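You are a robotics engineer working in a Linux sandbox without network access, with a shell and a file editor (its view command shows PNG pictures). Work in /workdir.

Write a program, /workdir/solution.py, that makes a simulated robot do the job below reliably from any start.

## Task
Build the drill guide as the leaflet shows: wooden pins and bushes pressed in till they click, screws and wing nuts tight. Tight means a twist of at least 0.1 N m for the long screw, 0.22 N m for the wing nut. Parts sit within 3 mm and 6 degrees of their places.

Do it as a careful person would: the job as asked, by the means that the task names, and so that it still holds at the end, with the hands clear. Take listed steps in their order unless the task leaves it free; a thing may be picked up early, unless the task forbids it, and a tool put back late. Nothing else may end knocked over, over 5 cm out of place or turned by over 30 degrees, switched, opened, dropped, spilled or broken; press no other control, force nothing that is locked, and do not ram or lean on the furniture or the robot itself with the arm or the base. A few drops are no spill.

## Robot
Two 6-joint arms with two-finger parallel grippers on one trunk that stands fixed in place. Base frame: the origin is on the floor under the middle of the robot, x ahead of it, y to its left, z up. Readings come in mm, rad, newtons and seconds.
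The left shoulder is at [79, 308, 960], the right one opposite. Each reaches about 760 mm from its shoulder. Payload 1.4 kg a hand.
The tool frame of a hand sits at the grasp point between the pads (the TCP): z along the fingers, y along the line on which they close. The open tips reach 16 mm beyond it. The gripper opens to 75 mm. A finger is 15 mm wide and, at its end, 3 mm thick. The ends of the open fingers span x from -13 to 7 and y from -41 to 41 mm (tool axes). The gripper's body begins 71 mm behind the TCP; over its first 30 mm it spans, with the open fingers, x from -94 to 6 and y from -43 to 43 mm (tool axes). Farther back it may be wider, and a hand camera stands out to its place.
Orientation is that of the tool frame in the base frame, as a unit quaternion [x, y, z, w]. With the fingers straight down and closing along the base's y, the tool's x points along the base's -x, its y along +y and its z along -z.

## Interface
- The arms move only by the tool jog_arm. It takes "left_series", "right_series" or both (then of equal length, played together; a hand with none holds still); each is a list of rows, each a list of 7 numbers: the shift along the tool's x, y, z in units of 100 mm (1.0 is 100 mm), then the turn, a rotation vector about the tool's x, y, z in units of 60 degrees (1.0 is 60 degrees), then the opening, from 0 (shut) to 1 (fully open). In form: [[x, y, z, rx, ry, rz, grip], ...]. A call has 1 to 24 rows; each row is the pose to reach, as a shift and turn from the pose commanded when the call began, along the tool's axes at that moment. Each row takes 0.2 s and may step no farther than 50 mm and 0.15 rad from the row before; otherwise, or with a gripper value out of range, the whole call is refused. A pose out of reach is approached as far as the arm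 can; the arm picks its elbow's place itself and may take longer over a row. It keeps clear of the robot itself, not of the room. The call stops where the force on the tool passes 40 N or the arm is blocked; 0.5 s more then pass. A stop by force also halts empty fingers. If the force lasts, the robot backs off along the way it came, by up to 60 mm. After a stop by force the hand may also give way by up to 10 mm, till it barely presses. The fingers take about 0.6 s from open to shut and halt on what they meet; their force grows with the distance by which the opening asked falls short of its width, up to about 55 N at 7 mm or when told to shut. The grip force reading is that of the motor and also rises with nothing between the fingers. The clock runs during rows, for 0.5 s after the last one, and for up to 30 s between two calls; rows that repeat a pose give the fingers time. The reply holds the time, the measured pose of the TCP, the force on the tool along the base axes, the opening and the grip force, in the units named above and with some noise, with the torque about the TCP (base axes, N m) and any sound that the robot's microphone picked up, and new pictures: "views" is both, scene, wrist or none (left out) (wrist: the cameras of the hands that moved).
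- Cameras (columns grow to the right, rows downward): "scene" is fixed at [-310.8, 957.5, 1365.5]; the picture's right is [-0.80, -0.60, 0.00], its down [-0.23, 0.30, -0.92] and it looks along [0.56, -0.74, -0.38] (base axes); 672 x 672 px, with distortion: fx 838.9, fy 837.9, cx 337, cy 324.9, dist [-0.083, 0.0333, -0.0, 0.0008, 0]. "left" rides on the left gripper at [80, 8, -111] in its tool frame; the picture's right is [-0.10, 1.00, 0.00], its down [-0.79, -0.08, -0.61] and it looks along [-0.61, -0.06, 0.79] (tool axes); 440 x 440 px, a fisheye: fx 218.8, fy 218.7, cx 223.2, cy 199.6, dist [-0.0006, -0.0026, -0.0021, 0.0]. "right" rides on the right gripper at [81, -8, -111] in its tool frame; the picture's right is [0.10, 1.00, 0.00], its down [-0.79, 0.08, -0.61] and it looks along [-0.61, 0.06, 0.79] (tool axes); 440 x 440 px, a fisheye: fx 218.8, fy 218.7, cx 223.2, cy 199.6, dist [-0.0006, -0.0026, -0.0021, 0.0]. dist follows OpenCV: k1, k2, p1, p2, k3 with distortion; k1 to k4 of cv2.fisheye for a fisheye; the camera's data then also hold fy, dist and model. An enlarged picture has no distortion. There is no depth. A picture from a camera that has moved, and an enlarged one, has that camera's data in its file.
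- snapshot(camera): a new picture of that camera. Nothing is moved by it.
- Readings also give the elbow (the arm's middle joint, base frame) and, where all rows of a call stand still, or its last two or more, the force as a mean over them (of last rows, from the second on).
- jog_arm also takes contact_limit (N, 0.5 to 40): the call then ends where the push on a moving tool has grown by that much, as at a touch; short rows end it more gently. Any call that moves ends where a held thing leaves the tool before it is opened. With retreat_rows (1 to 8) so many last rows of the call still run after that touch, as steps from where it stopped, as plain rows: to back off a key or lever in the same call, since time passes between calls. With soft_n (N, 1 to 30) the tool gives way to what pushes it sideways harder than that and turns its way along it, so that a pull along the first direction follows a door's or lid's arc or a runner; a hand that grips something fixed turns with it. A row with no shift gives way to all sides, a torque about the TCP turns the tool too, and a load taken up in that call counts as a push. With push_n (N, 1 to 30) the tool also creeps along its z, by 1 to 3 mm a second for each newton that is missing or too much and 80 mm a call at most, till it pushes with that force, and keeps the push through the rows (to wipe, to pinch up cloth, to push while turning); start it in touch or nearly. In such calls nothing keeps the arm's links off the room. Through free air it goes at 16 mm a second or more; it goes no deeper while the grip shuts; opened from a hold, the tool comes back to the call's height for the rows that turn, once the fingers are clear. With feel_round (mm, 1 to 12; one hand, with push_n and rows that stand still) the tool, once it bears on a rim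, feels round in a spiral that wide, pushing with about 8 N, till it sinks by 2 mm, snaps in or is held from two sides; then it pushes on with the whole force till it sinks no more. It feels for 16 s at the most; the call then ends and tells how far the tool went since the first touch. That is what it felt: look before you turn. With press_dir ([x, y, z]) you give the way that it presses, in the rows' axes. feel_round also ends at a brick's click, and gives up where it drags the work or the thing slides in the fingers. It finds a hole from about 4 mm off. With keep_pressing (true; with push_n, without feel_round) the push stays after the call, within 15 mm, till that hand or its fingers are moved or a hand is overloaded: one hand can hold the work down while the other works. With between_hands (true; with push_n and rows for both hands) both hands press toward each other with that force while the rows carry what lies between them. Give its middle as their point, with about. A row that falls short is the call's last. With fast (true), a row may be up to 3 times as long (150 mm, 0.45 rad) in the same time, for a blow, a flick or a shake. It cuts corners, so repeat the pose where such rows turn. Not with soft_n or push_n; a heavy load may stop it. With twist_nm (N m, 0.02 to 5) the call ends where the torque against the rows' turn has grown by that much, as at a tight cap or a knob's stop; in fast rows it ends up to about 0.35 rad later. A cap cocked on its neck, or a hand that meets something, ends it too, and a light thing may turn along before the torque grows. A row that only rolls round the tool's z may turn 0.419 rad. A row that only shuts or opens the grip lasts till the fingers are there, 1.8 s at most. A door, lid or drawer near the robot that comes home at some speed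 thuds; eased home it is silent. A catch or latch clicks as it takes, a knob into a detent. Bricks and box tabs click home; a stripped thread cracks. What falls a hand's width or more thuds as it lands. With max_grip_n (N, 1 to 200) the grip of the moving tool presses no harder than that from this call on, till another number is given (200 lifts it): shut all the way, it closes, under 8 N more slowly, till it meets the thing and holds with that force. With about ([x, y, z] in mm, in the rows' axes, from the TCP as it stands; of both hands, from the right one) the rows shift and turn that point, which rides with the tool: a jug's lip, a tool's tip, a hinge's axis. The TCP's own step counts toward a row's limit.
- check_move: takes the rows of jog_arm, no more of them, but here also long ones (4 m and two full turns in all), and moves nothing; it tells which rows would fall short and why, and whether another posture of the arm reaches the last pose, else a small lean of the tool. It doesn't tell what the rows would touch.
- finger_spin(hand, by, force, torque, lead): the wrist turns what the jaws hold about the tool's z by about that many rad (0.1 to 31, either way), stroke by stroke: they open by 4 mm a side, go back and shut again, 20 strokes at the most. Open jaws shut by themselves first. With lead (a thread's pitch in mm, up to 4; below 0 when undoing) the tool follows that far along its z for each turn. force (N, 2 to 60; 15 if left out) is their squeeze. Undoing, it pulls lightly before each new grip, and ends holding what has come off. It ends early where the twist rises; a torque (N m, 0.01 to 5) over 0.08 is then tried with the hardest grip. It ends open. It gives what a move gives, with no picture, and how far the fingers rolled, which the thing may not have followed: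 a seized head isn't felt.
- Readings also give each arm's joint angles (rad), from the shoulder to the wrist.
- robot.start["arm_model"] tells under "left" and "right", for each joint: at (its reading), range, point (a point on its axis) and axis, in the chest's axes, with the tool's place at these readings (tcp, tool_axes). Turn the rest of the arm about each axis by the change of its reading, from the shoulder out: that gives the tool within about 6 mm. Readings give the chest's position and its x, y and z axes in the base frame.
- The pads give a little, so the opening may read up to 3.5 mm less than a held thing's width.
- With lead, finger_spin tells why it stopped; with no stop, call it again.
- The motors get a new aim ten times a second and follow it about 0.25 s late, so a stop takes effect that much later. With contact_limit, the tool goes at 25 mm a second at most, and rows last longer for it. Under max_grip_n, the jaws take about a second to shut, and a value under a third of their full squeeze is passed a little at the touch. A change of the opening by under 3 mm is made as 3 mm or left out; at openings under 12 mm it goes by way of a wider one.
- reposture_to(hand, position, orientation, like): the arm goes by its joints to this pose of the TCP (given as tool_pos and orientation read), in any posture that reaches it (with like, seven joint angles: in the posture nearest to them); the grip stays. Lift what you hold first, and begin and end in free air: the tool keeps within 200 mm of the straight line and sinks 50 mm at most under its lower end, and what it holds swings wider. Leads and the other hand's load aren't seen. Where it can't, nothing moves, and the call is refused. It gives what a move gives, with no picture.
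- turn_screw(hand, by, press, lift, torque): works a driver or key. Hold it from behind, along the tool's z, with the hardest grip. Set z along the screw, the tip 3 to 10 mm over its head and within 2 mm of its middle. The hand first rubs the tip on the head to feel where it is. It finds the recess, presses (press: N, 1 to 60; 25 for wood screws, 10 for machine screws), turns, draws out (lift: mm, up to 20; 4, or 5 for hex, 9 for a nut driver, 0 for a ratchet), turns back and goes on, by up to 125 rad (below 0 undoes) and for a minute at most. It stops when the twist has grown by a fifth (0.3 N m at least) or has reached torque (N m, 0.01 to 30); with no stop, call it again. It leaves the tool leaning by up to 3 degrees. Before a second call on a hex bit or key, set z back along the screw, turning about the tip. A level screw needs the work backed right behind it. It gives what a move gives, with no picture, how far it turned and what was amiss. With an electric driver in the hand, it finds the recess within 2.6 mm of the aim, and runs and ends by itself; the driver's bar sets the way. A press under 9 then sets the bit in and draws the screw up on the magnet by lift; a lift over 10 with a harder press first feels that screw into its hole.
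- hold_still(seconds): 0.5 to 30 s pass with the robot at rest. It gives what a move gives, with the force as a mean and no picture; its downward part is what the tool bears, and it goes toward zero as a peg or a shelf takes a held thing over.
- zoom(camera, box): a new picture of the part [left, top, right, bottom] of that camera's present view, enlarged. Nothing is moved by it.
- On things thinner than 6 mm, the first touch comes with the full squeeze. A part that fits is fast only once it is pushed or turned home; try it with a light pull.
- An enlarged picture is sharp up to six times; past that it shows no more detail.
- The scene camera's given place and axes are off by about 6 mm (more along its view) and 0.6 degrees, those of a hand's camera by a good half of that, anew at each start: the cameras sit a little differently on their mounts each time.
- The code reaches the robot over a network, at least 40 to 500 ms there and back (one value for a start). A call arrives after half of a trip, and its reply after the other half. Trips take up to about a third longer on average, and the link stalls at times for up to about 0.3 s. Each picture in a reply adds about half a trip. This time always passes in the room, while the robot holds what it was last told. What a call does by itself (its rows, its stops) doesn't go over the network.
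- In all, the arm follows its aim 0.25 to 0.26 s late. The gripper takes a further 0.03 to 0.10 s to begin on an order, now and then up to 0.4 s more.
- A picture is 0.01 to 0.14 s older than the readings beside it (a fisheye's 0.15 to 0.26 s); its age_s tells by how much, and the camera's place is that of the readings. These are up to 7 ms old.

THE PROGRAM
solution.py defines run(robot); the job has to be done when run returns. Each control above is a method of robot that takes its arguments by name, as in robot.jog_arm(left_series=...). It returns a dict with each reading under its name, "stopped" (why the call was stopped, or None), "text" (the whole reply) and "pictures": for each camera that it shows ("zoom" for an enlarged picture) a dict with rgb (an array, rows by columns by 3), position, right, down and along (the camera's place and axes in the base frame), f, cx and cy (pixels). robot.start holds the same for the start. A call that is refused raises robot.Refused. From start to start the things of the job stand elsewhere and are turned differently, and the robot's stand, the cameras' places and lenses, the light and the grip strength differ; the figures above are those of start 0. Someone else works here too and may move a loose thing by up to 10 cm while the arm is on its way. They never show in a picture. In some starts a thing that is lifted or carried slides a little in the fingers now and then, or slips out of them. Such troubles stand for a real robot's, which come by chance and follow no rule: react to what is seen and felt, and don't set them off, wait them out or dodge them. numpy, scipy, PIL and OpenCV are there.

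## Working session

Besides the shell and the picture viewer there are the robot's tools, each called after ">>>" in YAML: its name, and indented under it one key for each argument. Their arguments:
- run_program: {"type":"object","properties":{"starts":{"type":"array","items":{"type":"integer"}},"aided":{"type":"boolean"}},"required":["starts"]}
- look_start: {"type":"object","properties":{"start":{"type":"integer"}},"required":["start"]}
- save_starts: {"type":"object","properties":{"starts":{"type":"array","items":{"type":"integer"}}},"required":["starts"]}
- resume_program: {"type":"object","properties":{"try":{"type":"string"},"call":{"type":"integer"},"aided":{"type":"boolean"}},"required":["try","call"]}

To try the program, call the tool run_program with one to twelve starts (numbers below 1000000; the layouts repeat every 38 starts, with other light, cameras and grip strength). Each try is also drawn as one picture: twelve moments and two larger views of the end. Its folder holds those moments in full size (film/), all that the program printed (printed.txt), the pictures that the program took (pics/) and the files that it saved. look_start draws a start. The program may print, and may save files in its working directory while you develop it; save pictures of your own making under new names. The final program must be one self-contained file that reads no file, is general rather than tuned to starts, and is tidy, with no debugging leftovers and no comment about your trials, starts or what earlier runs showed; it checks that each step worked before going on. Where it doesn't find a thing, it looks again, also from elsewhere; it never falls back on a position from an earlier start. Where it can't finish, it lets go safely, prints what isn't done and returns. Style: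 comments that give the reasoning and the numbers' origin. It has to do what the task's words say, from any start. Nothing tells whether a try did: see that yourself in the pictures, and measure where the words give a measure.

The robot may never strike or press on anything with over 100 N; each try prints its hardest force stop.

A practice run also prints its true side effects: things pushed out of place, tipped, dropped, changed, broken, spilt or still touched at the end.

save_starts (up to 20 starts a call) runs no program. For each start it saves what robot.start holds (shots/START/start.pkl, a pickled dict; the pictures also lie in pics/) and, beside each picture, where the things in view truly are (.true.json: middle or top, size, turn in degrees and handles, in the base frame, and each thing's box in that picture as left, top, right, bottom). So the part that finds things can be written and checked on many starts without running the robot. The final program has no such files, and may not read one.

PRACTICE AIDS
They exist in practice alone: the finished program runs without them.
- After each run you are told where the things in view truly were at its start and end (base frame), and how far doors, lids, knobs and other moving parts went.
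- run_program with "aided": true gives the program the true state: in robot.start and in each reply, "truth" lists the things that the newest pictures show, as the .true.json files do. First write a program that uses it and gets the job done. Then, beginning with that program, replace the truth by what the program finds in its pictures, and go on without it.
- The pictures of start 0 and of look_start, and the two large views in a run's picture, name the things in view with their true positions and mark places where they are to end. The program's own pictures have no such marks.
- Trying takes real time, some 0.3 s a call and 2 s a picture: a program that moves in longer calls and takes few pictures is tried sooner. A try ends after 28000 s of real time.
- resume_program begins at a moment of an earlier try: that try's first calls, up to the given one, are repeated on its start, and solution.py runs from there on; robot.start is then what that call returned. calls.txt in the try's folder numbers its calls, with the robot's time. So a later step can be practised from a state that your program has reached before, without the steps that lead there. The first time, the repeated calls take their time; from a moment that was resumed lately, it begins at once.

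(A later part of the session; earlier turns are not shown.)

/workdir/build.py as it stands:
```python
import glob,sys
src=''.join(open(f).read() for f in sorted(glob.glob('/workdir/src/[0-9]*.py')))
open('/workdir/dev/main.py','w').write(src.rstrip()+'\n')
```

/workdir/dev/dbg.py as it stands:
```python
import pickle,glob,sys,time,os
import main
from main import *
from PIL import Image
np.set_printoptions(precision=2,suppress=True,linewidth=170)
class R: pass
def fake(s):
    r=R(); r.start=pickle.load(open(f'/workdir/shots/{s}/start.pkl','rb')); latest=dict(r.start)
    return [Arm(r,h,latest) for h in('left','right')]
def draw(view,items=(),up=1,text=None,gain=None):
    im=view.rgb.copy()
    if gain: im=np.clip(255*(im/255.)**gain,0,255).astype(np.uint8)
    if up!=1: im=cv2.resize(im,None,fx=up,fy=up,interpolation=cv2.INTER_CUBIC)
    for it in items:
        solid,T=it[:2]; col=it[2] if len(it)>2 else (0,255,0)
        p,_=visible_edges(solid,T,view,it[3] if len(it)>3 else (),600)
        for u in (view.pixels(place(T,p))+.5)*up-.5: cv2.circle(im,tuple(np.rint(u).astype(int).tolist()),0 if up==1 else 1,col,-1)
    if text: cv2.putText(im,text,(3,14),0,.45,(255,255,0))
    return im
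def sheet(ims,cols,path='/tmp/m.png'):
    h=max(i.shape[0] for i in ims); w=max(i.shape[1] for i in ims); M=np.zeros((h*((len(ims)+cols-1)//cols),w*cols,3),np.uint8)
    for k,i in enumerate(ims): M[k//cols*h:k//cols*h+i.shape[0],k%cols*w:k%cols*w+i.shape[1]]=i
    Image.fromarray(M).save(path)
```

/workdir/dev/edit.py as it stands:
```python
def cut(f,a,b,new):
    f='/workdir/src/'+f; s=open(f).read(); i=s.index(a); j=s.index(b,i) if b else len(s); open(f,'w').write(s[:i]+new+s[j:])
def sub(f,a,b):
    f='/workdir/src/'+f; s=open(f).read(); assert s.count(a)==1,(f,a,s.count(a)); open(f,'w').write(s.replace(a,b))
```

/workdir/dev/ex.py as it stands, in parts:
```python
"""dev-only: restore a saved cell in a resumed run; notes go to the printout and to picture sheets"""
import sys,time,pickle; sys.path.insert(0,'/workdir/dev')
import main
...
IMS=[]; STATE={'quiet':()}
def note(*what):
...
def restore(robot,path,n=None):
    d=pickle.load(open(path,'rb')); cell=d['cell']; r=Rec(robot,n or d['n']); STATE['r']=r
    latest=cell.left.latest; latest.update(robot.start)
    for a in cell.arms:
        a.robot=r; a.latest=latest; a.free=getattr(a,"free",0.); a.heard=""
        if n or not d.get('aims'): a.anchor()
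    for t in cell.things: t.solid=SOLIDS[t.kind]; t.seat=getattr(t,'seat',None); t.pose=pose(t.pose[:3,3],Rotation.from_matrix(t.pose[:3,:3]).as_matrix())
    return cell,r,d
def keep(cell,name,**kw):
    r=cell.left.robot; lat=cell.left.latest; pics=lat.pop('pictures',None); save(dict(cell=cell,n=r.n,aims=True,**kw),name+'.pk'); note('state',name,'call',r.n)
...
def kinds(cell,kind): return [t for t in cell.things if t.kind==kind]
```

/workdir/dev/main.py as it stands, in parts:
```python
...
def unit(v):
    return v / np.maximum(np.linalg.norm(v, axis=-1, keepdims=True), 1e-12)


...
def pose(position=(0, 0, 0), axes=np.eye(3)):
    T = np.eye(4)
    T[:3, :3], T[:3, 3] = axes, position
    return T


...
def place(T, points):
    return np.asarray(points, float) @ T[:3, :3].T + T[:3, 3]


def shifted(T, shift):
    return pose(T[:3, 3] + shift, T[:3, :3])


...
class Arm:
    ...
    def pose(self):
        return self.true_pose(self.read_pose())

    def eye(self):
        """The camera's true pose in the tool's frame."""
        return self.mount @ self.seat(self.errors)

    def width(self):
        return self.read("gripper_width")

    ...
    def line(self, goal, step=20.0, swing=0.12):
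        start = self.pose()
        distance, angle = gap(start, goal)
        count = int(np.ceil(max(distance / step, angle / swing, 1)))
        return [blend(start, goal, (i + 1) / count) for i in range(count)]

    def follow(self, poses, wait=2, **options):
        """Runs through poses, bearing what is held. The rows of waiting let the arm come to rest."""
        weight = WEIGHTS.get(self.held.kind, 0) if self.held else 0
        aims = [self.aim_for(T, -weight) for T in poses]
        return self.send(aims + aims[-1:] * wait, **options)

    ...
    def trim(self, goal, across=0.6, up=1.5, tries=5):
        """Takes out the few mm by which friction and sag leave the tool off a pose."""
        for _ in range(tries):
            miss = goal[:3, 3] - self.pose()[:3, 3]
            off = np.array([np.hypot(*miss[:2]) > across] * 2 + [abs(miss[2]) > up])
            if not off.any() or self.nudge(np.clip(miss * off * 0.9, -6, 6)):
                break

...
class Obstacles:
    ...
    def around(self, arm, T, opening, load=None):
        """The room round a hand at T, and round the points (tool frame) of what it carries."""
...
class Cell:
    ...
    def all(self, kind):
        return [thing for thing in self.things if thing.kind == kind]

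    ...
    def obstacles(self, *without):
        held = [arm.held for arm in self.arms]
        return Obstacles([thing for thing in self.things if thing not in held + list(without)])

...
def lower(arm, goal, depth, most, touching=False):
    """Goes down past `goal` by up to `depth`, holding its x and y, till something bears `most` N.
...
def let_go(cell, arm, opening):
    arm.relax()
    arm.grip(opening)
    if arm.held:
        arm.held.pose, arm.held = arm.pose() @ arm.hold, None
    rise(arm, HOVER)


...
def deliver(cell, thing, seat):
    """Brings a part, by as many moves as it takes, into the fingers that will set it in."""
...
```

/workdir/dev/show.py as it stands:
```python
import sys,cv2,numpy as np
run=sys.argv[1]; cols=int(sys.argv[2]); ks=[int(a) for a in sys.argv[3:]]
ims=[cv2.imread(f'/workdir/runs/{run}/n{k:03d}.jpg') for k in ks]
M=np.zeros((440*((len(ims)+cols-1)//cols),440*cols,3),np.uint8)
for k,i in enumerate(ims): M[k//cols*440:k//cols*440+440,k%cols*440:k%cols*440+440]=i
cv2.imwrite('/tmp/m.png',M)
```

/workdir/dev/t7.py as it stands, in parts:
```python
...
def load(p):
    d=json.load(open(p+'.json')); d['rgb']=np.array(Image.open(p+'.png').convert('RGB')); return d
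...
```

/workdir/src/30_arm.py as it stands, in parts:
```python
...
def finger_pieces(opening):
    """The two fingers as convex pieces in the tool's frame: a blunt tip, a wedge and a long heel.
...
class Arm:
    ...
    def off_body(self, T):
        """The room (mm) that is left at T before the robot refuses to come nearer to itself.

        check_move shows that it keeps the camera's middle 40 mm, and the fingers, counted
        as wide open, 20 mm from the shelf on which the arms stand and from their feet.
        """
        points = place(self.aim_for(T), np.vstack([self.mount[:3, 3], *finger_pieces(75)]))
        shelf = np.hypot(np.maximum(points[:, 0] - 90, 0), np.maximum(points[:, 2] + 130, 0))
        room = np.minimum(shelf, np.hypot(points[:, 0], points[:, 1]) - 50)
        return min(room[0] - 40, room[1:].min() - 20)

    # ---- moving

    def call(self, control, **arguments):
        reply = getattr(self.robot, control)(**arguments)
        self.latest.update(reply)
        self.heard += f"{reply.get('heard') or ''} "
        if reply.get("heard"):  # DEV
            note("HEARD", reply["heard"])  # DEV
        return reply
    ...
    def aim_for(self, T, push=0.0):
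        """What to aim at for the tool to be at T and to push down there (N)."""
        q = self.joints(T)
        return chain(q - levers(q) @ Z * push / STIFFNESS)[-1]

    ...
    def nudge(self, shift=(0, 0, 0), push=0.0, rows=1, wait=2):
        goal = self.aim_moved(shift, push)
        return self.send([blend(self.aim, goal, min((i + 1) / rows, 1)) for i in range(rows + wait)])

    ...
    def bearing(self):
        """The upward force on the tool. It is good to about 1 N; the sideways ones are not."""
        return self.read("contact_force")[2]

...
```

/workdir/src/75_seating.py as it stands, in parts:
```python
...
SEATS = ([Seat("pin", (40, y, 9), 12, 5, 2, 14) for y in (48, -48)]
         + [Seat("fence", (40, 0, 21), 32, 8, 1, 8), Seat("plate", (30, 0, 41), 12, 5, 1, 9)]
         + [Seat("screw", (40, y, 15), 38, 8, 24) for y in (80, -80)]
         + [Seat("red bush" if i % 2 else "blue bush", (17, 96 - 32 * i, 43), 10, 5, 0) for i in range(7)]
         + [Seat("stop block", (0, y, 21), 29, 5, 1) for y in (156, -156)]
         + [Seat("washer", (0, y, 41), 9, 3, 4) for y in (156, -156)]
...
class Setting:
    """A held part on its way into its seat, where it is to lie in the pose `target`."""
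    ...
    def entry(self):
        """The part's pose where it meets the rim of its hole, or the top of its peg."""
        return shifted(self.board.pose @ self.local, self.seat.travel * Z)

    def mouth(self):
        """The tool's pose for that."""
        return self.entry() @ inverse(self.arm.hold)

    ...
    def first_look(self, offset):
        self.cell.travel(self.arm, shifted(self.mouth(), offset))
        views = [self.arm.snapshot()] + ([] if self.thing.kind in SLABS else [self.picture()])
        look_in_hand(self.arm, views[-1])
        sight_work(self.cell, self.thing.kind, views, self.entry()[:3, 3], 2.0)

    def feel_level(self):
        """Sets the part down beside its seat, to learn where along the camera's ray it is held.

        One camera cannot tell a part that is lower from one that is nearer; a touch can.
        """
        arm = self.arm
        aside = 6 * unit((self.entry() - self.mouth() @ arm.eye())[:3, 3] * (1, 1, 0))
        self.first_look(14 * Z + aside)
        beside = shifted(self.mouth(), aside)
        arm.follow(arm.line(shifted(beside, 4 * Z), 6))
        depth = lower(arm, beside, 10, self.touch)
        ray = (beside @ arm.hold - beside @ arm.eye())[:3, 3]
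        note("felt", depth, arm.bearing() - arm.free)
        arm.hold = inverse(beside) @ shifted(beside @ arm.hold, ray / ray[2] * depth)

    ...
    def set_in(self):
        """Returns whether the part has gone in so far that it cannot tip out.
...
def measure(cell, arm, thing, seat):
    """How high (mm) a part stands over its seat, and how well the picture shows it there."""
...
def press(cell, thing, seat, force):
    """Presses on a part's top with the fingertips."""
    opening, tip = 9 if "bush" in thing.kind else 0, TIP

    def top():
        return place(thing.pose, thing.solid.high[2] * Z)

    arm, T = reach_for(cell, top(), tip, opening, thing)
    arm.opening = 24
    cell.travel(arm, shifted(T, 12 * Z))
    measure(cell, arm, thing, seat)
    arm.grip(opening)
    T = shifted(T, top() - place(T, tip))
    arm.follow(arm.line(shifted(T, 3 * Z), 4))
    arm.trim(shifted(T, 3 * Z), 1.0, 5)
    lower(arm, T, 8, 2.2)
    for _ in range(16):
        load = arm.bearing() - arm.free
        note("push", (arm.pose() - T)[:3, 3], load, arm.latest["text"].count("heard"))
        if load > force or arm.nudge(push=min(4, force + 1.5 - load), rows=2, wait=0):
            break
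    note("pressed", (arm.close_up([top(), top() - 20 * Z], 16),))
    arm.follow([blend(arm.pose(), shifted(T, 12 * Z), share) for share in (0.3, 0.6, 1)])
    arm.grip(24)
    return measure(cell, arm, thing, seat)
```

```bash
cd /workdir; cat > /tmp/e.py <<'EOF'
import sys; sys.path.insert(0,'/workdir/dev')
from edit import *
cut('75_seating.py','        arm = self.arm\n        aside = 6','        depth = lower(arm, beside','''        arm, obstacles = self.arm, self.cell.obstacles()
        # Only across the ray is the part's place sure enough for it to miss the hole.
        across = unit(np.cross((self.entry() - self.mouth() @ arm.eye())[:3, 3], Z))
        aside = max(6 * across, -6 * across, key=lambda v: obstacles.around(arm, shifted(self.mouth(), v), arm.width()))
        self.first_look(14 * Z + aside)
        beside = shifted(self.mouth(), aside)
        arm.follow(arm.line(shifted(beside, 6 * Z), 6))
        arm.trim(shifted(beside, 6 * Z), 1.5, 5)
''')
EOF
python /tmp/e.py; python build.py; cat > solution.py <<'EOF'
import sys; sys.path.insert(0,'/workdir/dev')
from ex import *
STATE['quiet']=('lower','slide','push','in hand','work','look','stroke','state','pressed'); STATE['views']=False
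def run(robot):
  try:
    cell,r,d=restore(robot,'/workdir/runs/054_start1/e6a.pk'); board=kinds(cell,'board')[0]
    for i in range(6,11):
        seat=SEATS[i]
        if i==6: g,target=d['g'],d['target']; t=g.arm.held
        else:
            t=[t for t in cell.all(seat.kind) if not t.seat][0]
            g,target=deliver(cell,t,seat); keep(cell,f'e{i}a',g=g,target=target)
        ok=Setting(cell,g.arm,seat,target).set_in(); let_go(cell,g.arm,g.width+12); t.seat=seat; t.pose=board.pose@seat.local
        note('set',i,ok); keep(cell,f'e{i}b')
        if ok: note('result',press(cell,t,seat,32),[a.heard.split() for a in cell.arms]); keep(cell,f'e{i}c')
        else: break
  finally: sheet(IMS[-24:],6,'m.png')
EOF
```

```text
(no output)
```

>>> resume_program:
  try: "054_start1"
  call: 884

```text
start 1: the program crashed; ended at 1723 s after 125 calls; force stops 0; side effects: none; picture: runs/055_start1/film.png
truly, at the start (base frame, mm): guide fence middle [355.0, -112.0, 752.0], turned -90.0 degrees; bush plate middle [285.0, -112.0, 748.0], turned -90.0 degrees; stop block middle [263.0, -304.0, 752.0], turned 74.0 degrees; wide washer middle [375.0, -362.0, 753.0], turned -90.0 degrees; stop block middle [256.0, -367.0, 752.0], turned 109.0 degrees; wide washer middle [375.0, -422.0, 753.0], turned -90.0 degrees; index pin middle [286.0, 70.0, 762.0], turned 119.0 degrees; blue drill bush middle [235.0, 220.0, 752.0], turned -147.0 degrees; red drill bush middle [265.0, 158.0, 752.0], turned 107.0 degrees; blue drill bush middle [332.0, 207.0, 753.0], turned -84.0 degrees; red drill bush middle [465.0, 236.0, 752.0], turned 31.0 degrees; blue drill bush middle [237.0, 305.0, 752.0], turned 131.0 degrees; red drill bush middle [379.0,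 158.0, 752.0], turned 106.0 degrees; blue drill bush middle [230.0, 162.0, 752.0], turned 78.0 degrees; locating pin middle [425.0, 288.0, 764.0], turned -90.0 degrees; long screw middle [260.0, 34.0, 746.0], turned -19.0 degrees
truly, at the end (base frame, mm): guide fence middle [508.0, -112.0, 773.0], turned -90.0 degrees; bush plate middle [499.0, -112.0, 789.0], turned -90.0 degrees; stop block middle [263.0, -304.0, 752.0], turned 74.0 degrees; wide washer middle [375.0, -362.0, 753.0], turned -90.0 degrees; stop block middle [256.0, -367.0, 752.0], turned 109.0 degrees; wide washer middle [375.0, -422.0, 753.0], turned -90.0 degrees; index pin middle [293.0, 92.0, 750.0], turned 150.0 degrees; blue drill bush middle [235.0, 220.0, 752.0], turned -147.0 degrees; red drill bush middle [265.0, 158.0, 752.0], turned 107.0 degrees; blue drill bush middle [335.0, 208.0, 751.0], turned -90.0 degrees; red drill bush middle [465.0, 236.0, 752.0], turned 31.0 degrees; blue drill bush middle [485.0, -16.0, 795.0], turned 35.0 degrees; red drill bush middle [485.0, -48.0, 795.0], turned 14.0 degrees; blue drill bush middle [230.0, 162.0, 752.0], turned 78.0 degrees; locating pin middle [508.0, -160.0, 773.0], turned 7.0 degrees; long screw middle [509.0, -32.0, 778.0], turned 62.0 degrees
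[900] felt 2.56 7.10
[912] hop [  1.   -0.4 -10.4] 9.82
[915] pushed [  0.5   0.4 -11.7] 10.15 #4
[918] set 6 True
[923] high 0.93 [ 0.  -0.3  1.6] #6
[933] HEARD snap
[941] high 0.92 [ 0.1 -0.5  0.2] #9
[941] result (np.float64(0.15553210782536553), np.float64(0.9187816762746935)) [[], ['snap']]
[941] plan red bush [479.8 158.8 753.3] 5 [(0.2, 'r', 21, True)]
[955] grip 16.50 18 [-0.8 -0.7 -1.4] [ 0.9  1.9 -0.2]
[968] felt 1.40 4.20
[979] hop [  1.2  -0.4 -11.2] 10.41
[982] pushed [  1.4  -1.4 -12.2] 10.18 #15
[985] set 7 True
[987] high 0.91 [0.3 0.9 1.3] #17
[997] HEARD snap
[1007] high 0.89 [0.1 0.7 0. ] #20
[1007] result (np.float64(0.047644259196545136), np.float64(0.8909006419276014)) [[], ['snap', 'snap']]
[1007] plan blue bush [329.3 162.2 753.8] 2 [(0.2, 'r', 9, True)]
Traceback (most recent call last):
  File "solution.py", line 12, in run
    g,target=deliver(cell,t,seat); keep(cell,f'e{i}a',g=g,target=target)
             ~~~~~~~^^^^^^^^^^^^^
  File "/workdir/dev/main.py", line 2033, in deliver
    if take(cell, thing, grasp):
       ~~~~^^^^^^^^^^^^^^^^^^^^
  File "/workdir/dev/main.py", line 1623, in take
    raise Lost(thing)
main.Lost: <main.Thing object at 0x7fb19a24a6c0>
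```

```bash
cd /workdir; tail -12 runs/055_start1/log.txt | cut -c1-250; grep "NOTE.*push " runs/055_start1/log.txt | head -20; python dev/show.py 055_start1 4 6 8 9 21
```

```text
  NOTE [1004] pressed #18
1005 jog_arm r n=8 [-73.1, 39.6, -151.1, -17.5, -16.2, 4.5, 9.0] {} -> t=1716.8 p=[484.1, -42.6, 835.9] F=[-3.0, -0.8, 0.2] T=[0.0, -0.06, -0.03] w=8.9/0.1 {"right joints allow a turn about the tool's z of": [1.222, -2.967], 'stops so far': '1, the h
1006 jog_arm r n=3 [0.0, 0.0, 0.0, 0.0, 0.0, 0.0, 24.0] {} -> t=1718.3 p=[484.4, -42.7, 836.2] F=[-1.7, -1.1, 1.5] T=[0.01, -0.02, -0.03] w=23.8/0.0 {"right joints allow a turn about the tool's z of": [1.222, -2.967], 'stops so far': '1, the hardest 
1007 zoom r
  NOTE [1007] work red bush 0.84 [ 0.2 -0.5  0.3] -0.22 #19
  NOTE [1007] high 0.89 [0.1 0.7 0. ] #20
  NOTE [1007] result (np.float64(0.047644259196545136), np.float64(0.8909006419276014)) [[], ['snap', 'snap']]
  NOTE [1007] state e7c call 1007
  NOTE [1007] plan blue bush [329.3 162.2 753.8] 2 [(0.2, 'r', 9, True)]
1008 jog_arm r n=16 [316.2, 134.2, -42.1, 5.1, 8.1, 12.0, 28.0] {} -> t=1722.9 p=[219.9, 175.8, 798.7] F=[-2.0, -3.9, -0.8] T=[0.04, 0.0, 0.02] w=27.7/0.1 {"right joints allow a turn about the tool's z of": [0.349, -0.698], 'stops so far': '1, the ha
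1009 zoom r
  NOTE [1009] look blue bush 0.07 [ 0.7 -0.1 -1.6] 50.09 #21
  NOTE [929] push [-0.2 -0.4  2.3] 2.50 0
  NOTE [930] push [-0.4 -0.8  0.9] 7.50 0
  NOTE [931] push [-0.6 -1.3 -0.4] 9.30 0
  NOTE [932] push [-1.4 -1.5 -1.5] 13.70 0
  NOTE [933] push [-1.3 -1.5 -3.5] 19.40 1
  NOTE [934] push [-3.9 -2.3 -5.8] 21.90 0
  NOTE [935] push [-3.4 -3.8 -7.3] 26.20 0
  NOTE [936] push [ -6.2  -4.  -12.7] 28.70 0
  NOTE [937] push [ -6.9  -4.5 -13.9] 33.50 0
  NOTE [995] push [1.1 0.5 2.1] 3.80 0
  NOTE [996] push [0.7 0.  0.9] 7.50 0
  NOTE [997] push [-0.7  0.5 -1.6] 10.50 1
  NOTE [998] push [-0.8  0.  -2.5] 13.80 0
  NOTE [999] push [-0.9 -0.2 -3.1] 18.40 0
  NOTE [1000] push [-2.7 -0.8 -5.8] 22.70 0
  NOTE [1001] push [-3.7 -1.5 -8.4] 25.50 0
  NOTE [1002] push [ -5.5  -1.6 -12.2] 30.00 0
  NOTE [1003] push [ -6.1  -2.1 -13.3] 33.80 0
```

View /tmp/m.png

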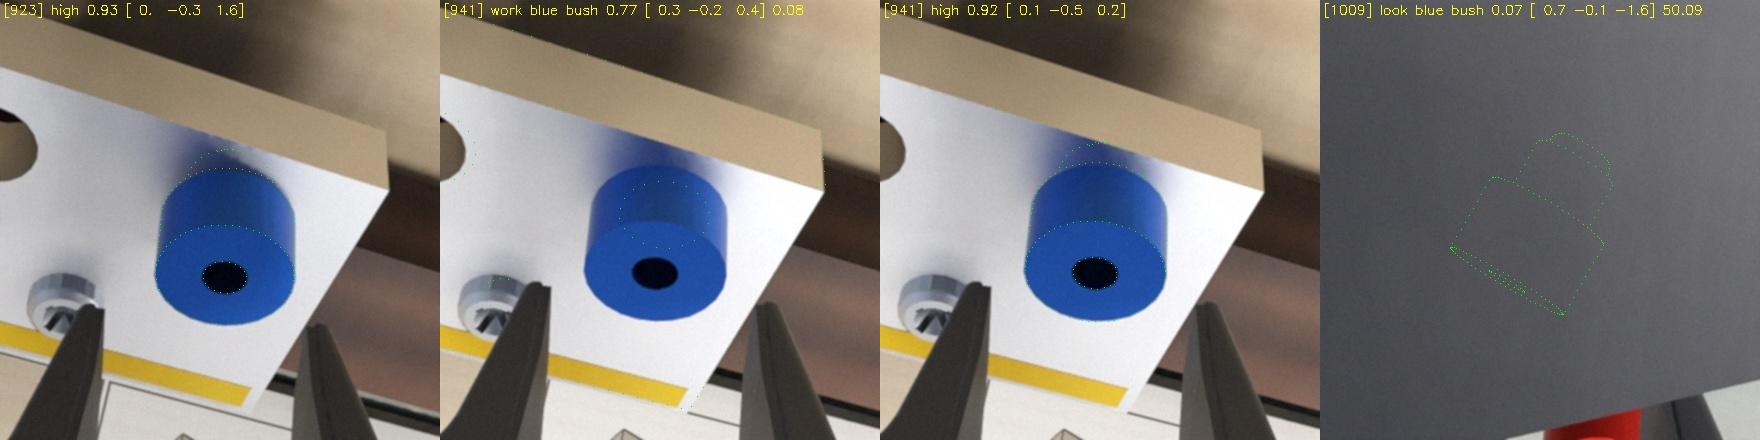

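```bash
cd /workdir; ls runs/055_start1/film; ls runs/055_start1/pics | tail -3; cat runs/055_start1/pics/$(ls -t runs/055_start1/pics | grep json | head -1)
```

```text
00_1515s.png
01_1515s.png
02_1598s.png
03_1598s.png
04_1598s.png
05_1598s.png
06_1683s.png
07_1683s.png
08_1683s.png
09_1683s.png
10_1723s.png
11_1723s.png
982_zoom.png
995_zoom.json
995_zoom.png
{"position": [378.8, -47.7, 920.9], "right": [-0.3403, 0.9402, 0.0056], "down": [0.5449, 0.1924, 0.8161], "along": [0.7663, 0.2809, -0.5778], "f": 1237.3, "cx": 221.6, "cy": 437.6, "age_s": 0.228}
```

View /workdir/runs/055_start1/film.png

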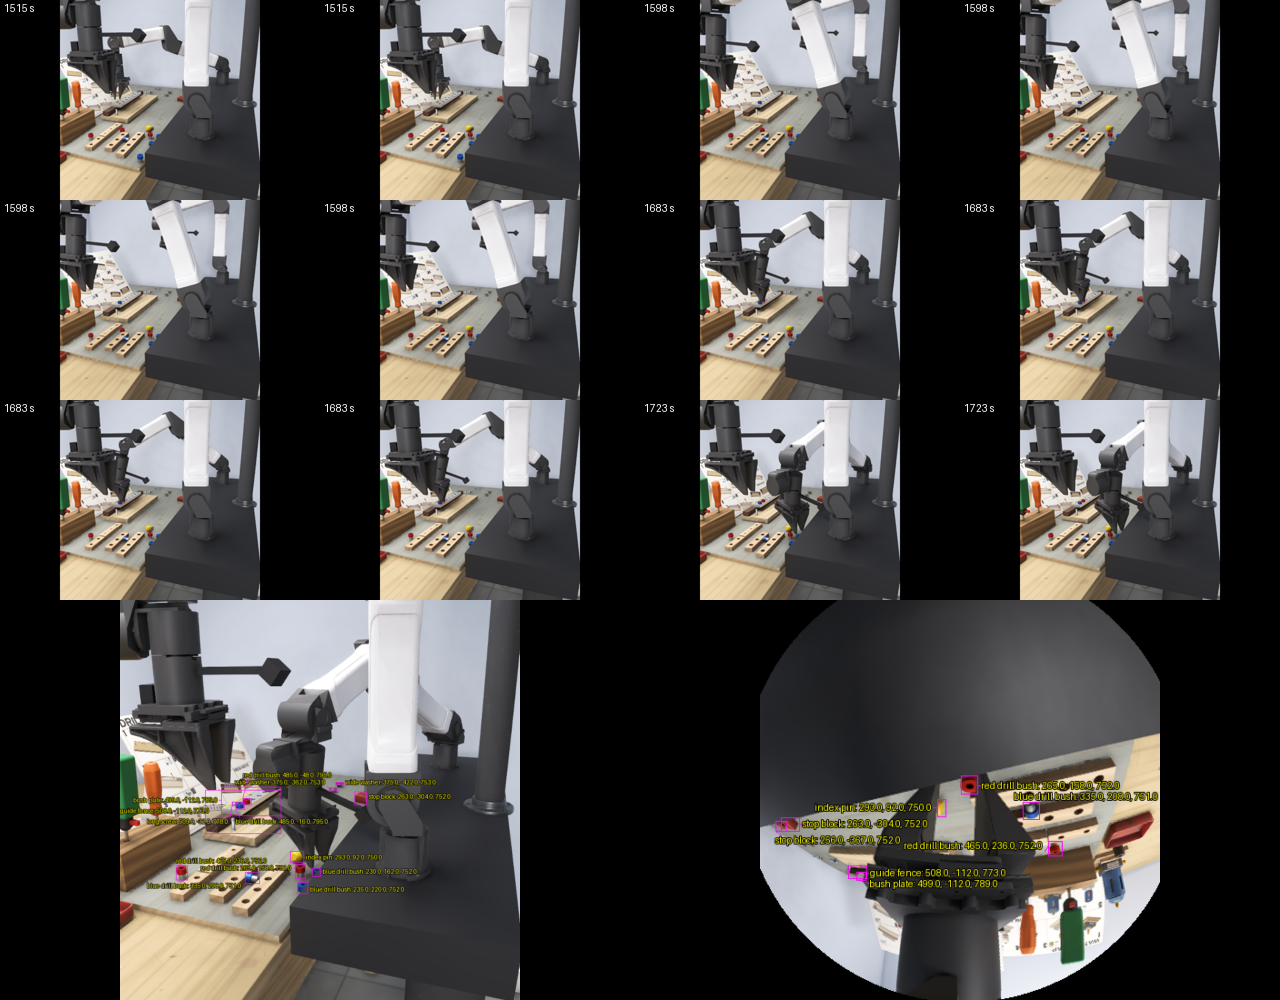

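```bash
cd /workdir; f=$(ls runs/055_start1/pics | grep json | sort -n | tail -1); echo $f; cat runs/055_start1/pics/$f; cat > /tmp/s.py <<EOF
import json,numpy as np,cv2
d=json.load(open('/workdir/runs/055_start1/pics/$f')); im=cv2.imread('/workdir/runs/055_start1/pics/$f'.replace('json','png')); print(im.shape)
s=im.shape[0]/440
for u,v in ((200,438),(300,415),(440,381)):
    r=np.array(d['along'])+np.array(d['right'])*(u*s-d['cx'])/d['f']+np.array(d['down'])*(v*s-d['cy'])/d['f']
    for z in (820,830,840): print(z,(np.array(d['position'])+r*(z-d['position'][2])/r[2]).round(1),end=' ')
    print()
EOF
python /tmp/s.py
```

```text
1091_zoom.json
{"position": [133.1, 213.5, 898.2], "right": [0.3898, 0.9208, -0.0054], "down": [0.649, -0.2707, 0.711], "along": [0.6532, -0.2807, -0.7032], "f": 1233.1, "cx": 234.8, "cy": 445.7, "age_s": 0.239}(440, 440, 3)
820 [203.6 179.8 820. ] 830 [194.6 184.1 830. ] 840 [185.6 188.4 840. ] 
820 [204.4 189.1 820. ] 830 [195.3 192.2 830. ] 840 [186.2 195.3 840. ] 
820 [205.2 201.6 820. ] 830 [196.  203.1 830. ] 840 [186.8 204.6 840. ] 
```

```bash
cd /workdir; cat > /tmp/s.py <<EOF
import pickle,numpy as np,cv2
st=pickle.load(open('/workdir/shots/1/start.pkl','rb')); d=st['pictures']['scene']; cv2.imwrite('/tmp/m.png',d['rgb'][...,::-1])
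K=np.array([[d['f'],0,d['cx']],[0,d['fy'],d['cy']],[0,0,1]])
for u,v in ((286,551),(286,618)):
    x,y=cv2.undistortPoints(np.array([[[u,v]]],float),K,np.array(d['dist']))[0,0]
    r=np.array(d['along'])+np.array(d['right'])*x+np.array(d['down'])*y
    for z in (750,770,820,830,840,850,860,870): print(z,(np.array(d['position'])+r*(z-d['position'][2])/r[2]).round(1),end=' ')
    print()
EOF
python /tmp/s.py
```

```text
750 [208.1 319.7 750. ] 770 [196.  347.3 770. ] 820 [165.9 416.5 820. ] 830 [159.9 430.4 830. ] 840 [153.9 444.2 840. ] 850 [147.9 458.  850. ] 860 [141.9 471.9 860. ] 870 [135.8 485.7 870. ] 
750 [173.9 401.7 750. ] 770 [163.7 424.9 770. ] 820 [138.2 483.1 820. ] 830 [133.1 494.8 830. ] 840 [128.  506.4 840. ] 850 [122.8 518.1 850. ] 860 [117.7 529.7 860. ] 870 [112.6 541.3 870. ] 
```

View /tmp/m.png

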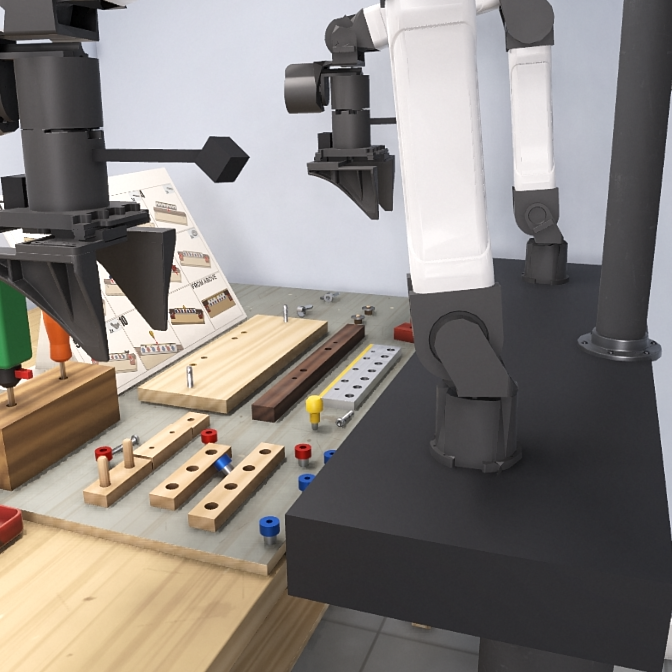

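```bash
cd /workdir; sed -i 's/((286,551),(286,618))/((286,515),(288,595),(410,362),(476,452))/; s/(750,770,820,830,840,850,860,870)/(800,830,850,860,870,880,890)/' /tmp/s.py; python /tmp/s.py
```

```text
800 [197.7 341.6 800. ] 830 [177.8 387.5 830. ] 850 [164.6 418.1 850. ] 860 [157.9 433.4 860. ] 870 [151.3 448.7 870. ] 880 [144.7 464.  880. ] 890 [138.  479.3 890. ] 
800 [156.4 437.1 800. ] 830 [140.3 474.2 830. ] 850 [129.6 498.8 850. ] 860 [124.3 511.2 860. ] 870 [118.9 523.5 870. ] 880 [113.5 535.9 880. ] 890 [108.2 548.2 890. ] 
800 [191.2 -51.7 800. ] 830 [171.9  30.7 830. ] 850 [159.1  85.7 850. ] 860 [152.6 113.1 860. ] 870 [146.2 140.6 870. ] 880 [139.8 168.  880. ] 890 [133.3 195.5 890. ] 
800 [ 70.3 177.6 800. ] 830 [ 62.3 238.7 830. ] 850 [ 56.9 279.4 850. ] 860 [ 54.2 299.8 860. ] 870 [ 51.5 320.2 870. ] 880 [ 48.8 340.6 880. ] 890 [ 46.1 360.9 890. ] 
```

```bash
cd /workdir; cat > /tmp/e.py <<'EOF'
import sys; sys.path.insert(0,'/workdir/dev')
from edit import *
cut('30_arm.py','        """The room (mm) that is left at T before','    # ---- moving','''        """The room (mm) that is left at T between the hand and the robot's own shelf and feet.

        check_move shows that it keeps the camera's middle 40 mm from them, and the fingers,
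        counted as wide open, 20 mm. The shelf ends 90 mm ahead of the shoulders and 90 mm
        under them; the camera keeps 50 mm higher still, or the shelf would block its view.
        """
        points = place(self.aim_for(T), np.vstack([self.mount[:3, 3] - 50 * Z, *finger_pieces(75)]))
        points[0, 2] -= 50
        shelf = np.hypot(np.maximum(points[:, 0] - 90, 0), np.maximum(points[:, 2] + 90, 0))
        room = np.minimum(shelf, np.hypot(points[:, 0], points[:, 1]) - 50)
        return min(room[0] - 40, room[1:].min() - 20)

'''.replace(' - 50 * Z,',','))
cut('75_seating.py','    for _ in range(16):\n        load','    note("pressed"','''    arm.heard = ""
    for _ in range(16):
        load = arm.bearing() - arm.free
        note("push", (arm.pose() - T)[:3, 3], load)
        if "snap" in arm.heard or load > force or arm.nudge(push=min(4, force + 1.5 - load), rows=2, wait=0):
            break
''')
EOF
python /tmp/e.py; python build.py; cat > solution.py <<'EOF'
import sys; sys.path.insert(0,'/workdir/dev')
from ex import *
STATE['quiet']=('lower','slide','push','in hand','work','look','stroke','state','pressed'); STATE['views']=False
def run(robot):
  try:
    cell,r,d=restore(robot,'/workdir/runs/055_start1/e7c.pk'); board=kinds(cell,'board')[0]
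    for i in range(8,15):
        seat=SEATS[i]
        t=[t for t in cell.all(seat.kind) if not t.seat][0]
        g,target=deliver(cell,t,seat); keep(cell,f'e{i}a',g=g,target=target)
        ok=Setting(cell,g.arm,seat,target).set_in(); let_go(cell,g.arm,g.width+12); t.seat=seat; t.pose=board.pose@seat.local
        note('set',i,ok); keep(cell,f'e{i}b')
        if not ok: break
        if i<13: note('result',press(cell,t,seat,32),[a.heard.split() for a in cell.arms]); keep(cell,f'e{i}c')
        else: measure(cell,g.arm,t,seat)
  finally: sheet(IMS[-24:],6,'m.png')
EOF
```

```text
(no output)
```

>>> resume_program:
  try: "055_start1"
  call: 1007

```text
start 1: the program crashed; ended at 2529 s after 350 calls; force stops 0; side effects: none; picture: runs/056_start1/film.png
truly, at the start (base frame, mm): guide fence middle [355.0, -112.0, 752.0], turned -90.0 degrees; bush plate middle [285.0, -112.0, 748.0], turned -90.0 degrees; stop block middle [263.0, -304.0, 752.0], turned 74.0 degrees; wide washer middle [375.0, -362.0, 753.0], turned -90.0 degrees; stop block middle [256.0, -367.0, 752.0], turned 109.0 degrees; wide washer middle [375.0, -422.0, 753.0], turned -90.0 degrees; index pin middle [286.0, 70.0, 762.0], turned 119.0 degrees; blue drill bush middle [235.0, 220.0, 752.0], turned -147.0 degrees; red drill bush middle [265.0, 158.0, 752.0], turned 107.0 degrees; blue drill bush middle [332.0, 207.0, 753.0], turned -84.0 degrees; red drill bush middle [465.0, 236.0, 752.0], turned 31.0 degrees; blue drill bush middle [237.0, 305.0, 752.0], turned 131.0 degrees; red drill bush middle [379.0, 158.0, 752.0], turned 106.0 degrees; blue drill bush middle [230.0, 162.0, 752.0], turned 78.0 degrees; locating pin middle [425.0, 288.0, 764.0],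 turned -90.0 degrees; long screw middle [260.0, 34.0, 746.0], turned -19.0 degrees
truly, at the end (base frame, mm): guide fence middle [508.0, -112.0, 773.0], turned -90.0 degrees; bush plate middle [499.0, -112.0, 789.0], turned -90.0 degrees; stop block middle [263.0, -304.0, 752.0], turned 74.0 degrees; wide washer middle [375.0, -362.0, 753.0], turned -90.0 degrees; stop block middle [256.0, -367.0, 752.0], turned 109.0 degrees; wide washer middle [375.0, -422.0, 753.0], turned -90.0 degrees; index pin middle [293.0, 92.0, 750.0], turned 150.0 degrees; blue drill bush middle [486.0, -144.0, 795.0], turned -85.0 degrees; red drill bush middle [486.0, -176.0, 795.0], turned 14.0 degrees; blue drill bush middle [335.0, 208.0, 751.0], turned -90.0 degrees; red drill bush middle [486.0, -112.0, 795.0], turned -30.0 degrees; blue drill bush middle [485.0, -16.0, 795.0], turned 35.0 degrees; red drill bush middle [485.0, -48.0, 795.0], turned 13.0 degrees; blue drill bush middle [486.0, -80.0, 795.0], turned -102.0 degrees; long screw middle [509.0, -32.0, 778.0], turned 73.0 degrees; wing nut middle [476.0, -490.0, 750.0], turned 9.0 degrees
80 [ 0.1 -0.2  0.3] #27
[1179] HEARD snap
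[1183] high 0.94 [ 0.1 -0.2 -1.1] #30
[1183] result (np.float64(-1.087126245137597), np.float64(0.9431564122178523)) [[], ['snap']]
[1183] plan blue bush [334.3 220.4 753.1] 0 [(4.9, 'r', -21, True), (3.2, 'l', -3, False)]
[1194] grip 16.50 18 [0.7 0.2 0.5] [ 0.6 -0.8 -0.1]
[1207] plan blue bush [419.1 -76.7 749.3] 1 [(0.0, 'r', 15, True)]
[1216] grip 16.50 18 [-0.4  0.9  0.5] [-0.4 -0.5  0.2]
[1225] felt 2.44 2.30
[1232] hop [ 0.4  0.3 -1.5] 0.92
[1243] hop [ 0.9  0.2 -8.6] 7.76
[1246] pushed [ 0.5 -0.  -9.5] 7.51 #40
[1249] set 10 True
[1251] high 0.82 [ 0.3 -0.3 -0. ] #42
[1260] HEARD snap
[1264] high 0.95 [ 0.1 -0.3 -1.1] #45
[1264] result (np.float64(-1.0875145403103943), np.float64(0.949770295738543)) [[], ['snap']]
[1264] plan red bush [364.7 157.7 754.3] 0 [(0.0, 'r', 15, True)]
[1272] grip 16.50 18 [-1.1 -0.7  0.1] [-1.   0.1  0.1]
[1284] felt 2.13 3.70
[1294] hop [ 0.8  1.2 -1.3] 0.27
[1302] hop [ 0.6  0.3 -5.8] 4.87
[1305] pushed [-0.1  0.4 -7.1] 5.07 #53
[1308] set 11 True
[1310] high 0.82 [ 0.2 -0.3  0. ] #55
[1321] HEARD snap
[1325] high 0.94 [ 0.1 -0.2 -1.1] #58
[1325] result (np.float64(-1.140870782961656), np.float64(0.9411986065047014)) [[], ['snap']]
[1325] plan blue bush [438.5 206.7 752.6] 21 [(1.4, 'r', 39, True)]
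[1328] plan blue bush [434.9 212.9 753.6] 28 [(9.5, 'l', 15, True), (3.3, 'l', 3, False)]
[1332] plan blue bush [436.3 207.4 751.2] 89 [(12.0, 'l', 27, False)]
[1334] plan blue bush [445.7 207.6 755.1] 88 [(45.4, 'r', -21, True), (8.0, 'l', 42, False)]
[1336] plan blue bush [449.6 207.  755.5] 66 [(5.2, 'r', 39, True), (6.1, 'r', -15, False)]
[1341] plan blue bush [451.  207.  754.2] 88 [(48.1, 'r', -21, True), (9.9, 'l', 45, False)]
[1346] plan blue bush [458.7 208.5 758.7] 90 [(9.5, 'r', -30, False)]
[1351] plan blue bush [454.5 204.5 750.8] 83 [(14.2, 'l', 15, False)]
[1355] plan blue bush [454.4 199.1 752.1] 76 [(15.4, 'l', 9, False)]
Traceback (most recent call last):
  File "solution.py", line 10, in run
    g,target=deliver(cell,t,seat); keep(cell,f'e{i}a',g=g,target=target)
             ~~~~~~~^^^^^^^^^^^^^
  File "/workdir/dev/main.py", line 2042, in deliver
    raise Trouble(f"the {thing.kind} could not be taken")
main.Trouble: the blue bush could not be taken
```

```bash
cd /workdir; head -32 runs/056_start1/printed.txt | cut -c1-150; grep "NOTE.*look" runs/056_start1/log.txt | tail -9; python dev/show.py 056_start1 5 59 60 61 62 63 64 65 66 67
```

```text
[1007] plan blue bush [329.3 162.2 753.8] 2 [(4.3, 'r', -21, True), (3.5, 'l', -3, False)]
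[1019] grip 16.50 18 [ 0.5 -0.2 -0.2] [-0.  -0.1 -0. ]
[1031] plan blue bush [396.6 -50.5 751.1] 1 [(0.0, 'r', 15, True)]
[1044] grip 16.50 18 [0.2 0.9 1.5] [-0.2 -0.2  0.1]
[1054] felt 1.78 3.30
[1063] hop [ 0.   0.5 -1.1] 0.38
[1073] hop [ 1.1  0.4 -6.1] 5.01
[1076] pushed [ 0.4  0.7 -7.2] 4.76 #9
[1084] hop [ 1.3  0.5 -5.7] 4.75
[1087] pushed [ 0.8  0.1 -6.6] 5.12 #12
[1090] set 8 True
[1092] high 0.85 [ 0.2 -0.4  0.1] #14
[1104] HEARD snap
[1108] high 0.95 [ 0.  -0.2 -0.9] #17
[1108] result (np.float64(-0.9109633669644381), np.float64(0.9512450686852914)) [[], ['snap']]
[1108] plan red bush [564.9 236.1 753.4] 2 [(1.4, 'l', 33, True)]
[1121] grip 16.50 18 [0.5 0.7 0.1] [-0.   0.2  0. ]
[1137] felt -0.40 2.60
[1148] hop [ 1.8 -1.  -0.5] -0.31
[1156] hop [-0.1  0.7 -8.7] 8.03
[1159] pushed [ -0.8   1.3 -10.6] 8.76 #25
[1162] set 9 True
[1167] high 0.80 [ 0.1 -0.2  0.3] #27
[1179] HEARD snap
[1183] high 0.94 [ 0.1 -0.2 -1.1] #30
[1183] result (np.float64(-1.087126245137597), np.float64(0.9431564122178523)) [[], ['snap']]
[1183] plan blue bush [334.3 220.4 753.1] 0 [(4.9, 'r', -21, True), (3.2, 'l', -3, False)]
[1194] grip 16.50 18 [0.7 0.2 0.5] [ 0.6 -0.8 -0.1]
[1207] plan blue bush [419.1 -76.7 749.3] 1 [(0.0, 'r', 15, True)]
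[1216] grip 16.50 18 [-0.4  0.9  0.5] [-0.4 -0.5  0.2]
[1225] felt 2.44 2.30
[1232] hop [ 0.4  0.3 -1.5] 0.92
  NOTE [1328] look blue bush 0.72 [-3.6  6.2  1. ] 28.18 #59
  NOTE [1332] look blue bush 0.60 [ 1.4 -5.5 -2.5] 88.76 #60
  NOTE [1334] look blue bush 0.75 [9.4 0.3 3.9] 87.76 #61
  NOTE [1336] look blue bush 0.67 [ 4.  -0.7  0.4] 66.07 #62
  NOTE [1341] look blue bush 0.63 [ 1.4 -0.  -1.2] 87.78 #63
  NOTE [1346] look blue bush 0.59 [7.6 1.6 4.4] 89.71 #64
  NOTE [1351] look blue bush 0.75 [-4.2 -4.  -7.9] 82.96 #65
  NOTE [1355] look blue bush 0.67 [-0.1 -5.4  1.3] 75.66 #66
  NOTE [1357] look blue bush 0.85 [-2.4  9.1 -3.5] 67.70 #67
```

View /tmp/m.png

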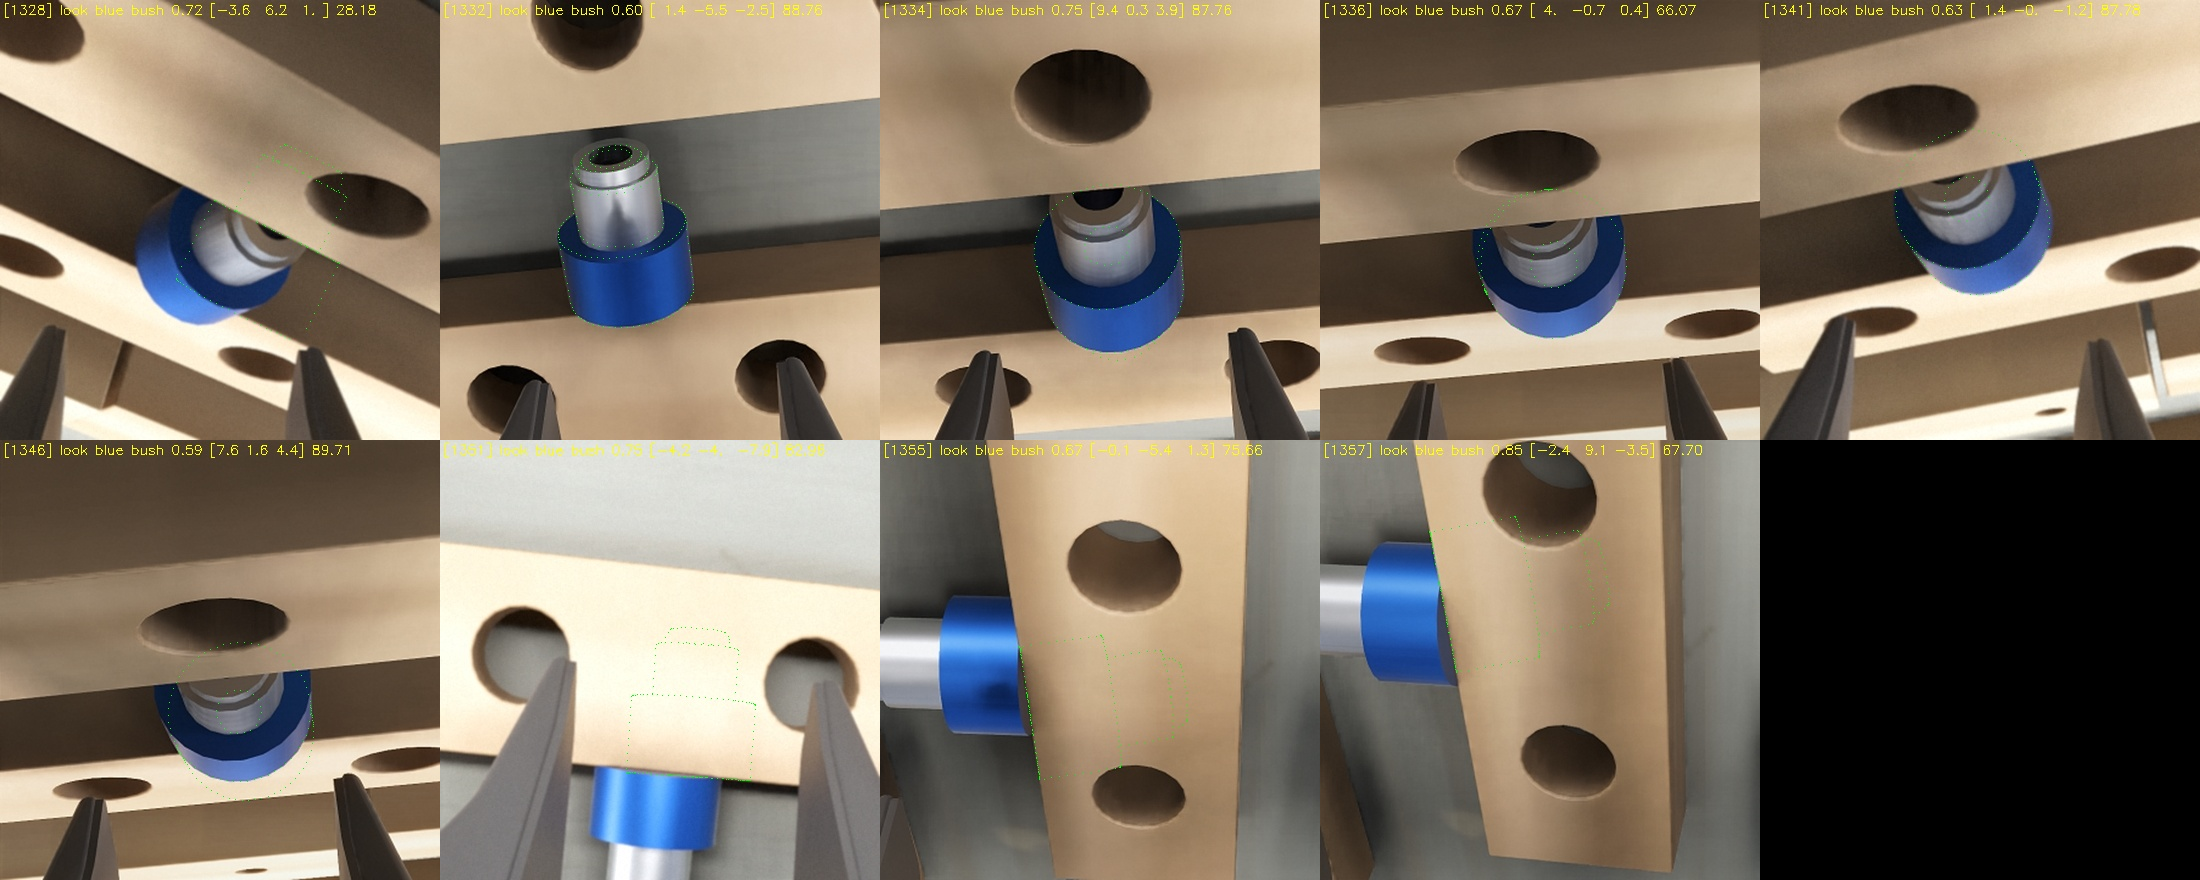

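```bash
cd /workdir; ls dev; cat dev/t8.py 2>/dev/null | head -40; ls runs/056_start1/pics | sort -n | tail -20; grep -c . runs/056_start1/calls.txt; tail -3 runs/056_start1/calls.txt; python -c "
import json;d=json.load(open('shots/2/pics/000_scene.true.json'));print(d if isinstance(d,dict) else d[:3])" | cut -c1-900
```

```text
__pycache__
cal1.py
cal2.py
dbg.py
edit.py
ex.py
hy1.py
kin.py
kin0.py
kin1.py
lib0.py
main.py
meas1.py
ortho1.py
rec.py
show.py
st1.py
st2.py
t1.py
t10.py
t11.py
t12.py
t2.py
t3.py
t4.py
t5.py
t6.py
t7.py
t8.py
t9.py
t_cal.py
t_nut.py
which
from ex import *
for s in map(int,sys.argv[1:]):
    cell=pickle.load(open(f'/workdir/runs/014_start{s}/found.pk','rb'))['cell']
    for t in cell.things:
        if t.kind=='board': continue
        t0=time.time()
        class Any:
            def best(s,*a): return 0,None
        g=choose_grasp(cell,t,Any()) or choose_grasp(cell,t,Any(),(-15,15,-30,30,-45,45))
        if not g or g.cost>2: print(s,t.kind,t.middle.round(),round(tilt_of(t.pose)),g and (g.arm.name,float(round(g.cost,1)),round(np.degrees(np.arctan2(-g.pose[2,0],-g.pose[2,2]))),int(g.opening-g.width),int(g.width)),round(time.time()-t0,2))
print(len(HAND_SKIN))
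1413_zoom.json
1413_zoom.png
1416_zoom.json
1416_zoom.png
1421_zoom.json
1421_zoom.png
1423_zoom.json
1423_zoom.png
1425_zoom.json
1425_zoom.png
1431_zoom.json
1431_zoom.png
1436_zoom.json
1436_zoom.png
1441_zoom.json
1441_zoom.png
1446_zoom.json
1446_zoom.png
1448_zoom.json
1448_zoom.png
1357
1355 2496.7 s zoom
1356 2529.0 s jog_arm
1357 2529.2 s zoom
{'time_s': 0.0, 'things': [{'name': 'guide fence', 'centre': [555.0, -162.0, 752.0], 'size': [360.0, 30.0, 20.0], 'yaw': -90.0, 'tilt': 0, 'foot_top_z': [742.0, 762.0], 'box': [235, 268, 428, 379]}, {'name': 'bush plate', 'centre': [485.0, -162.0, 748.0], 'size': [228.0, 50.0, 12.0], 'yaw': -90.0, 'tilt': 0, 'foot_top_z': [742.0, 754.0], 'box': [244, 314, 377, 397]}, {'name': 'stop block', 'centre': [541.0, -546.0, 752.0], 'size': [36.0, 49.0, 20.0], 'yaw': -94.0, 'tilt': 0, 'foot_top_z': [742.0, 762.0], 'box': [514, 413, 549, 452]}, {'name': 'wide washer', 'centre': [575.0, -412.0, 753.0], 'size': [24.0, 24.0, 2.0], 'yaw': -90.0, 'tilt': 0, 'foot_top_z': [752.0, 754.0], 'box': [460, 371, 474, 385]}, {'name': 'stop block', 'centre': [523.0, -387.0, 752.0], 'size': [36.0, 49.0, 20.0], 'yaw': -165.0, 'tilt': 0, 'foot_top_z': [742.0, 762.0], 'box': [423, 384, 457, 413]}, {'name': 'wide wash
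```

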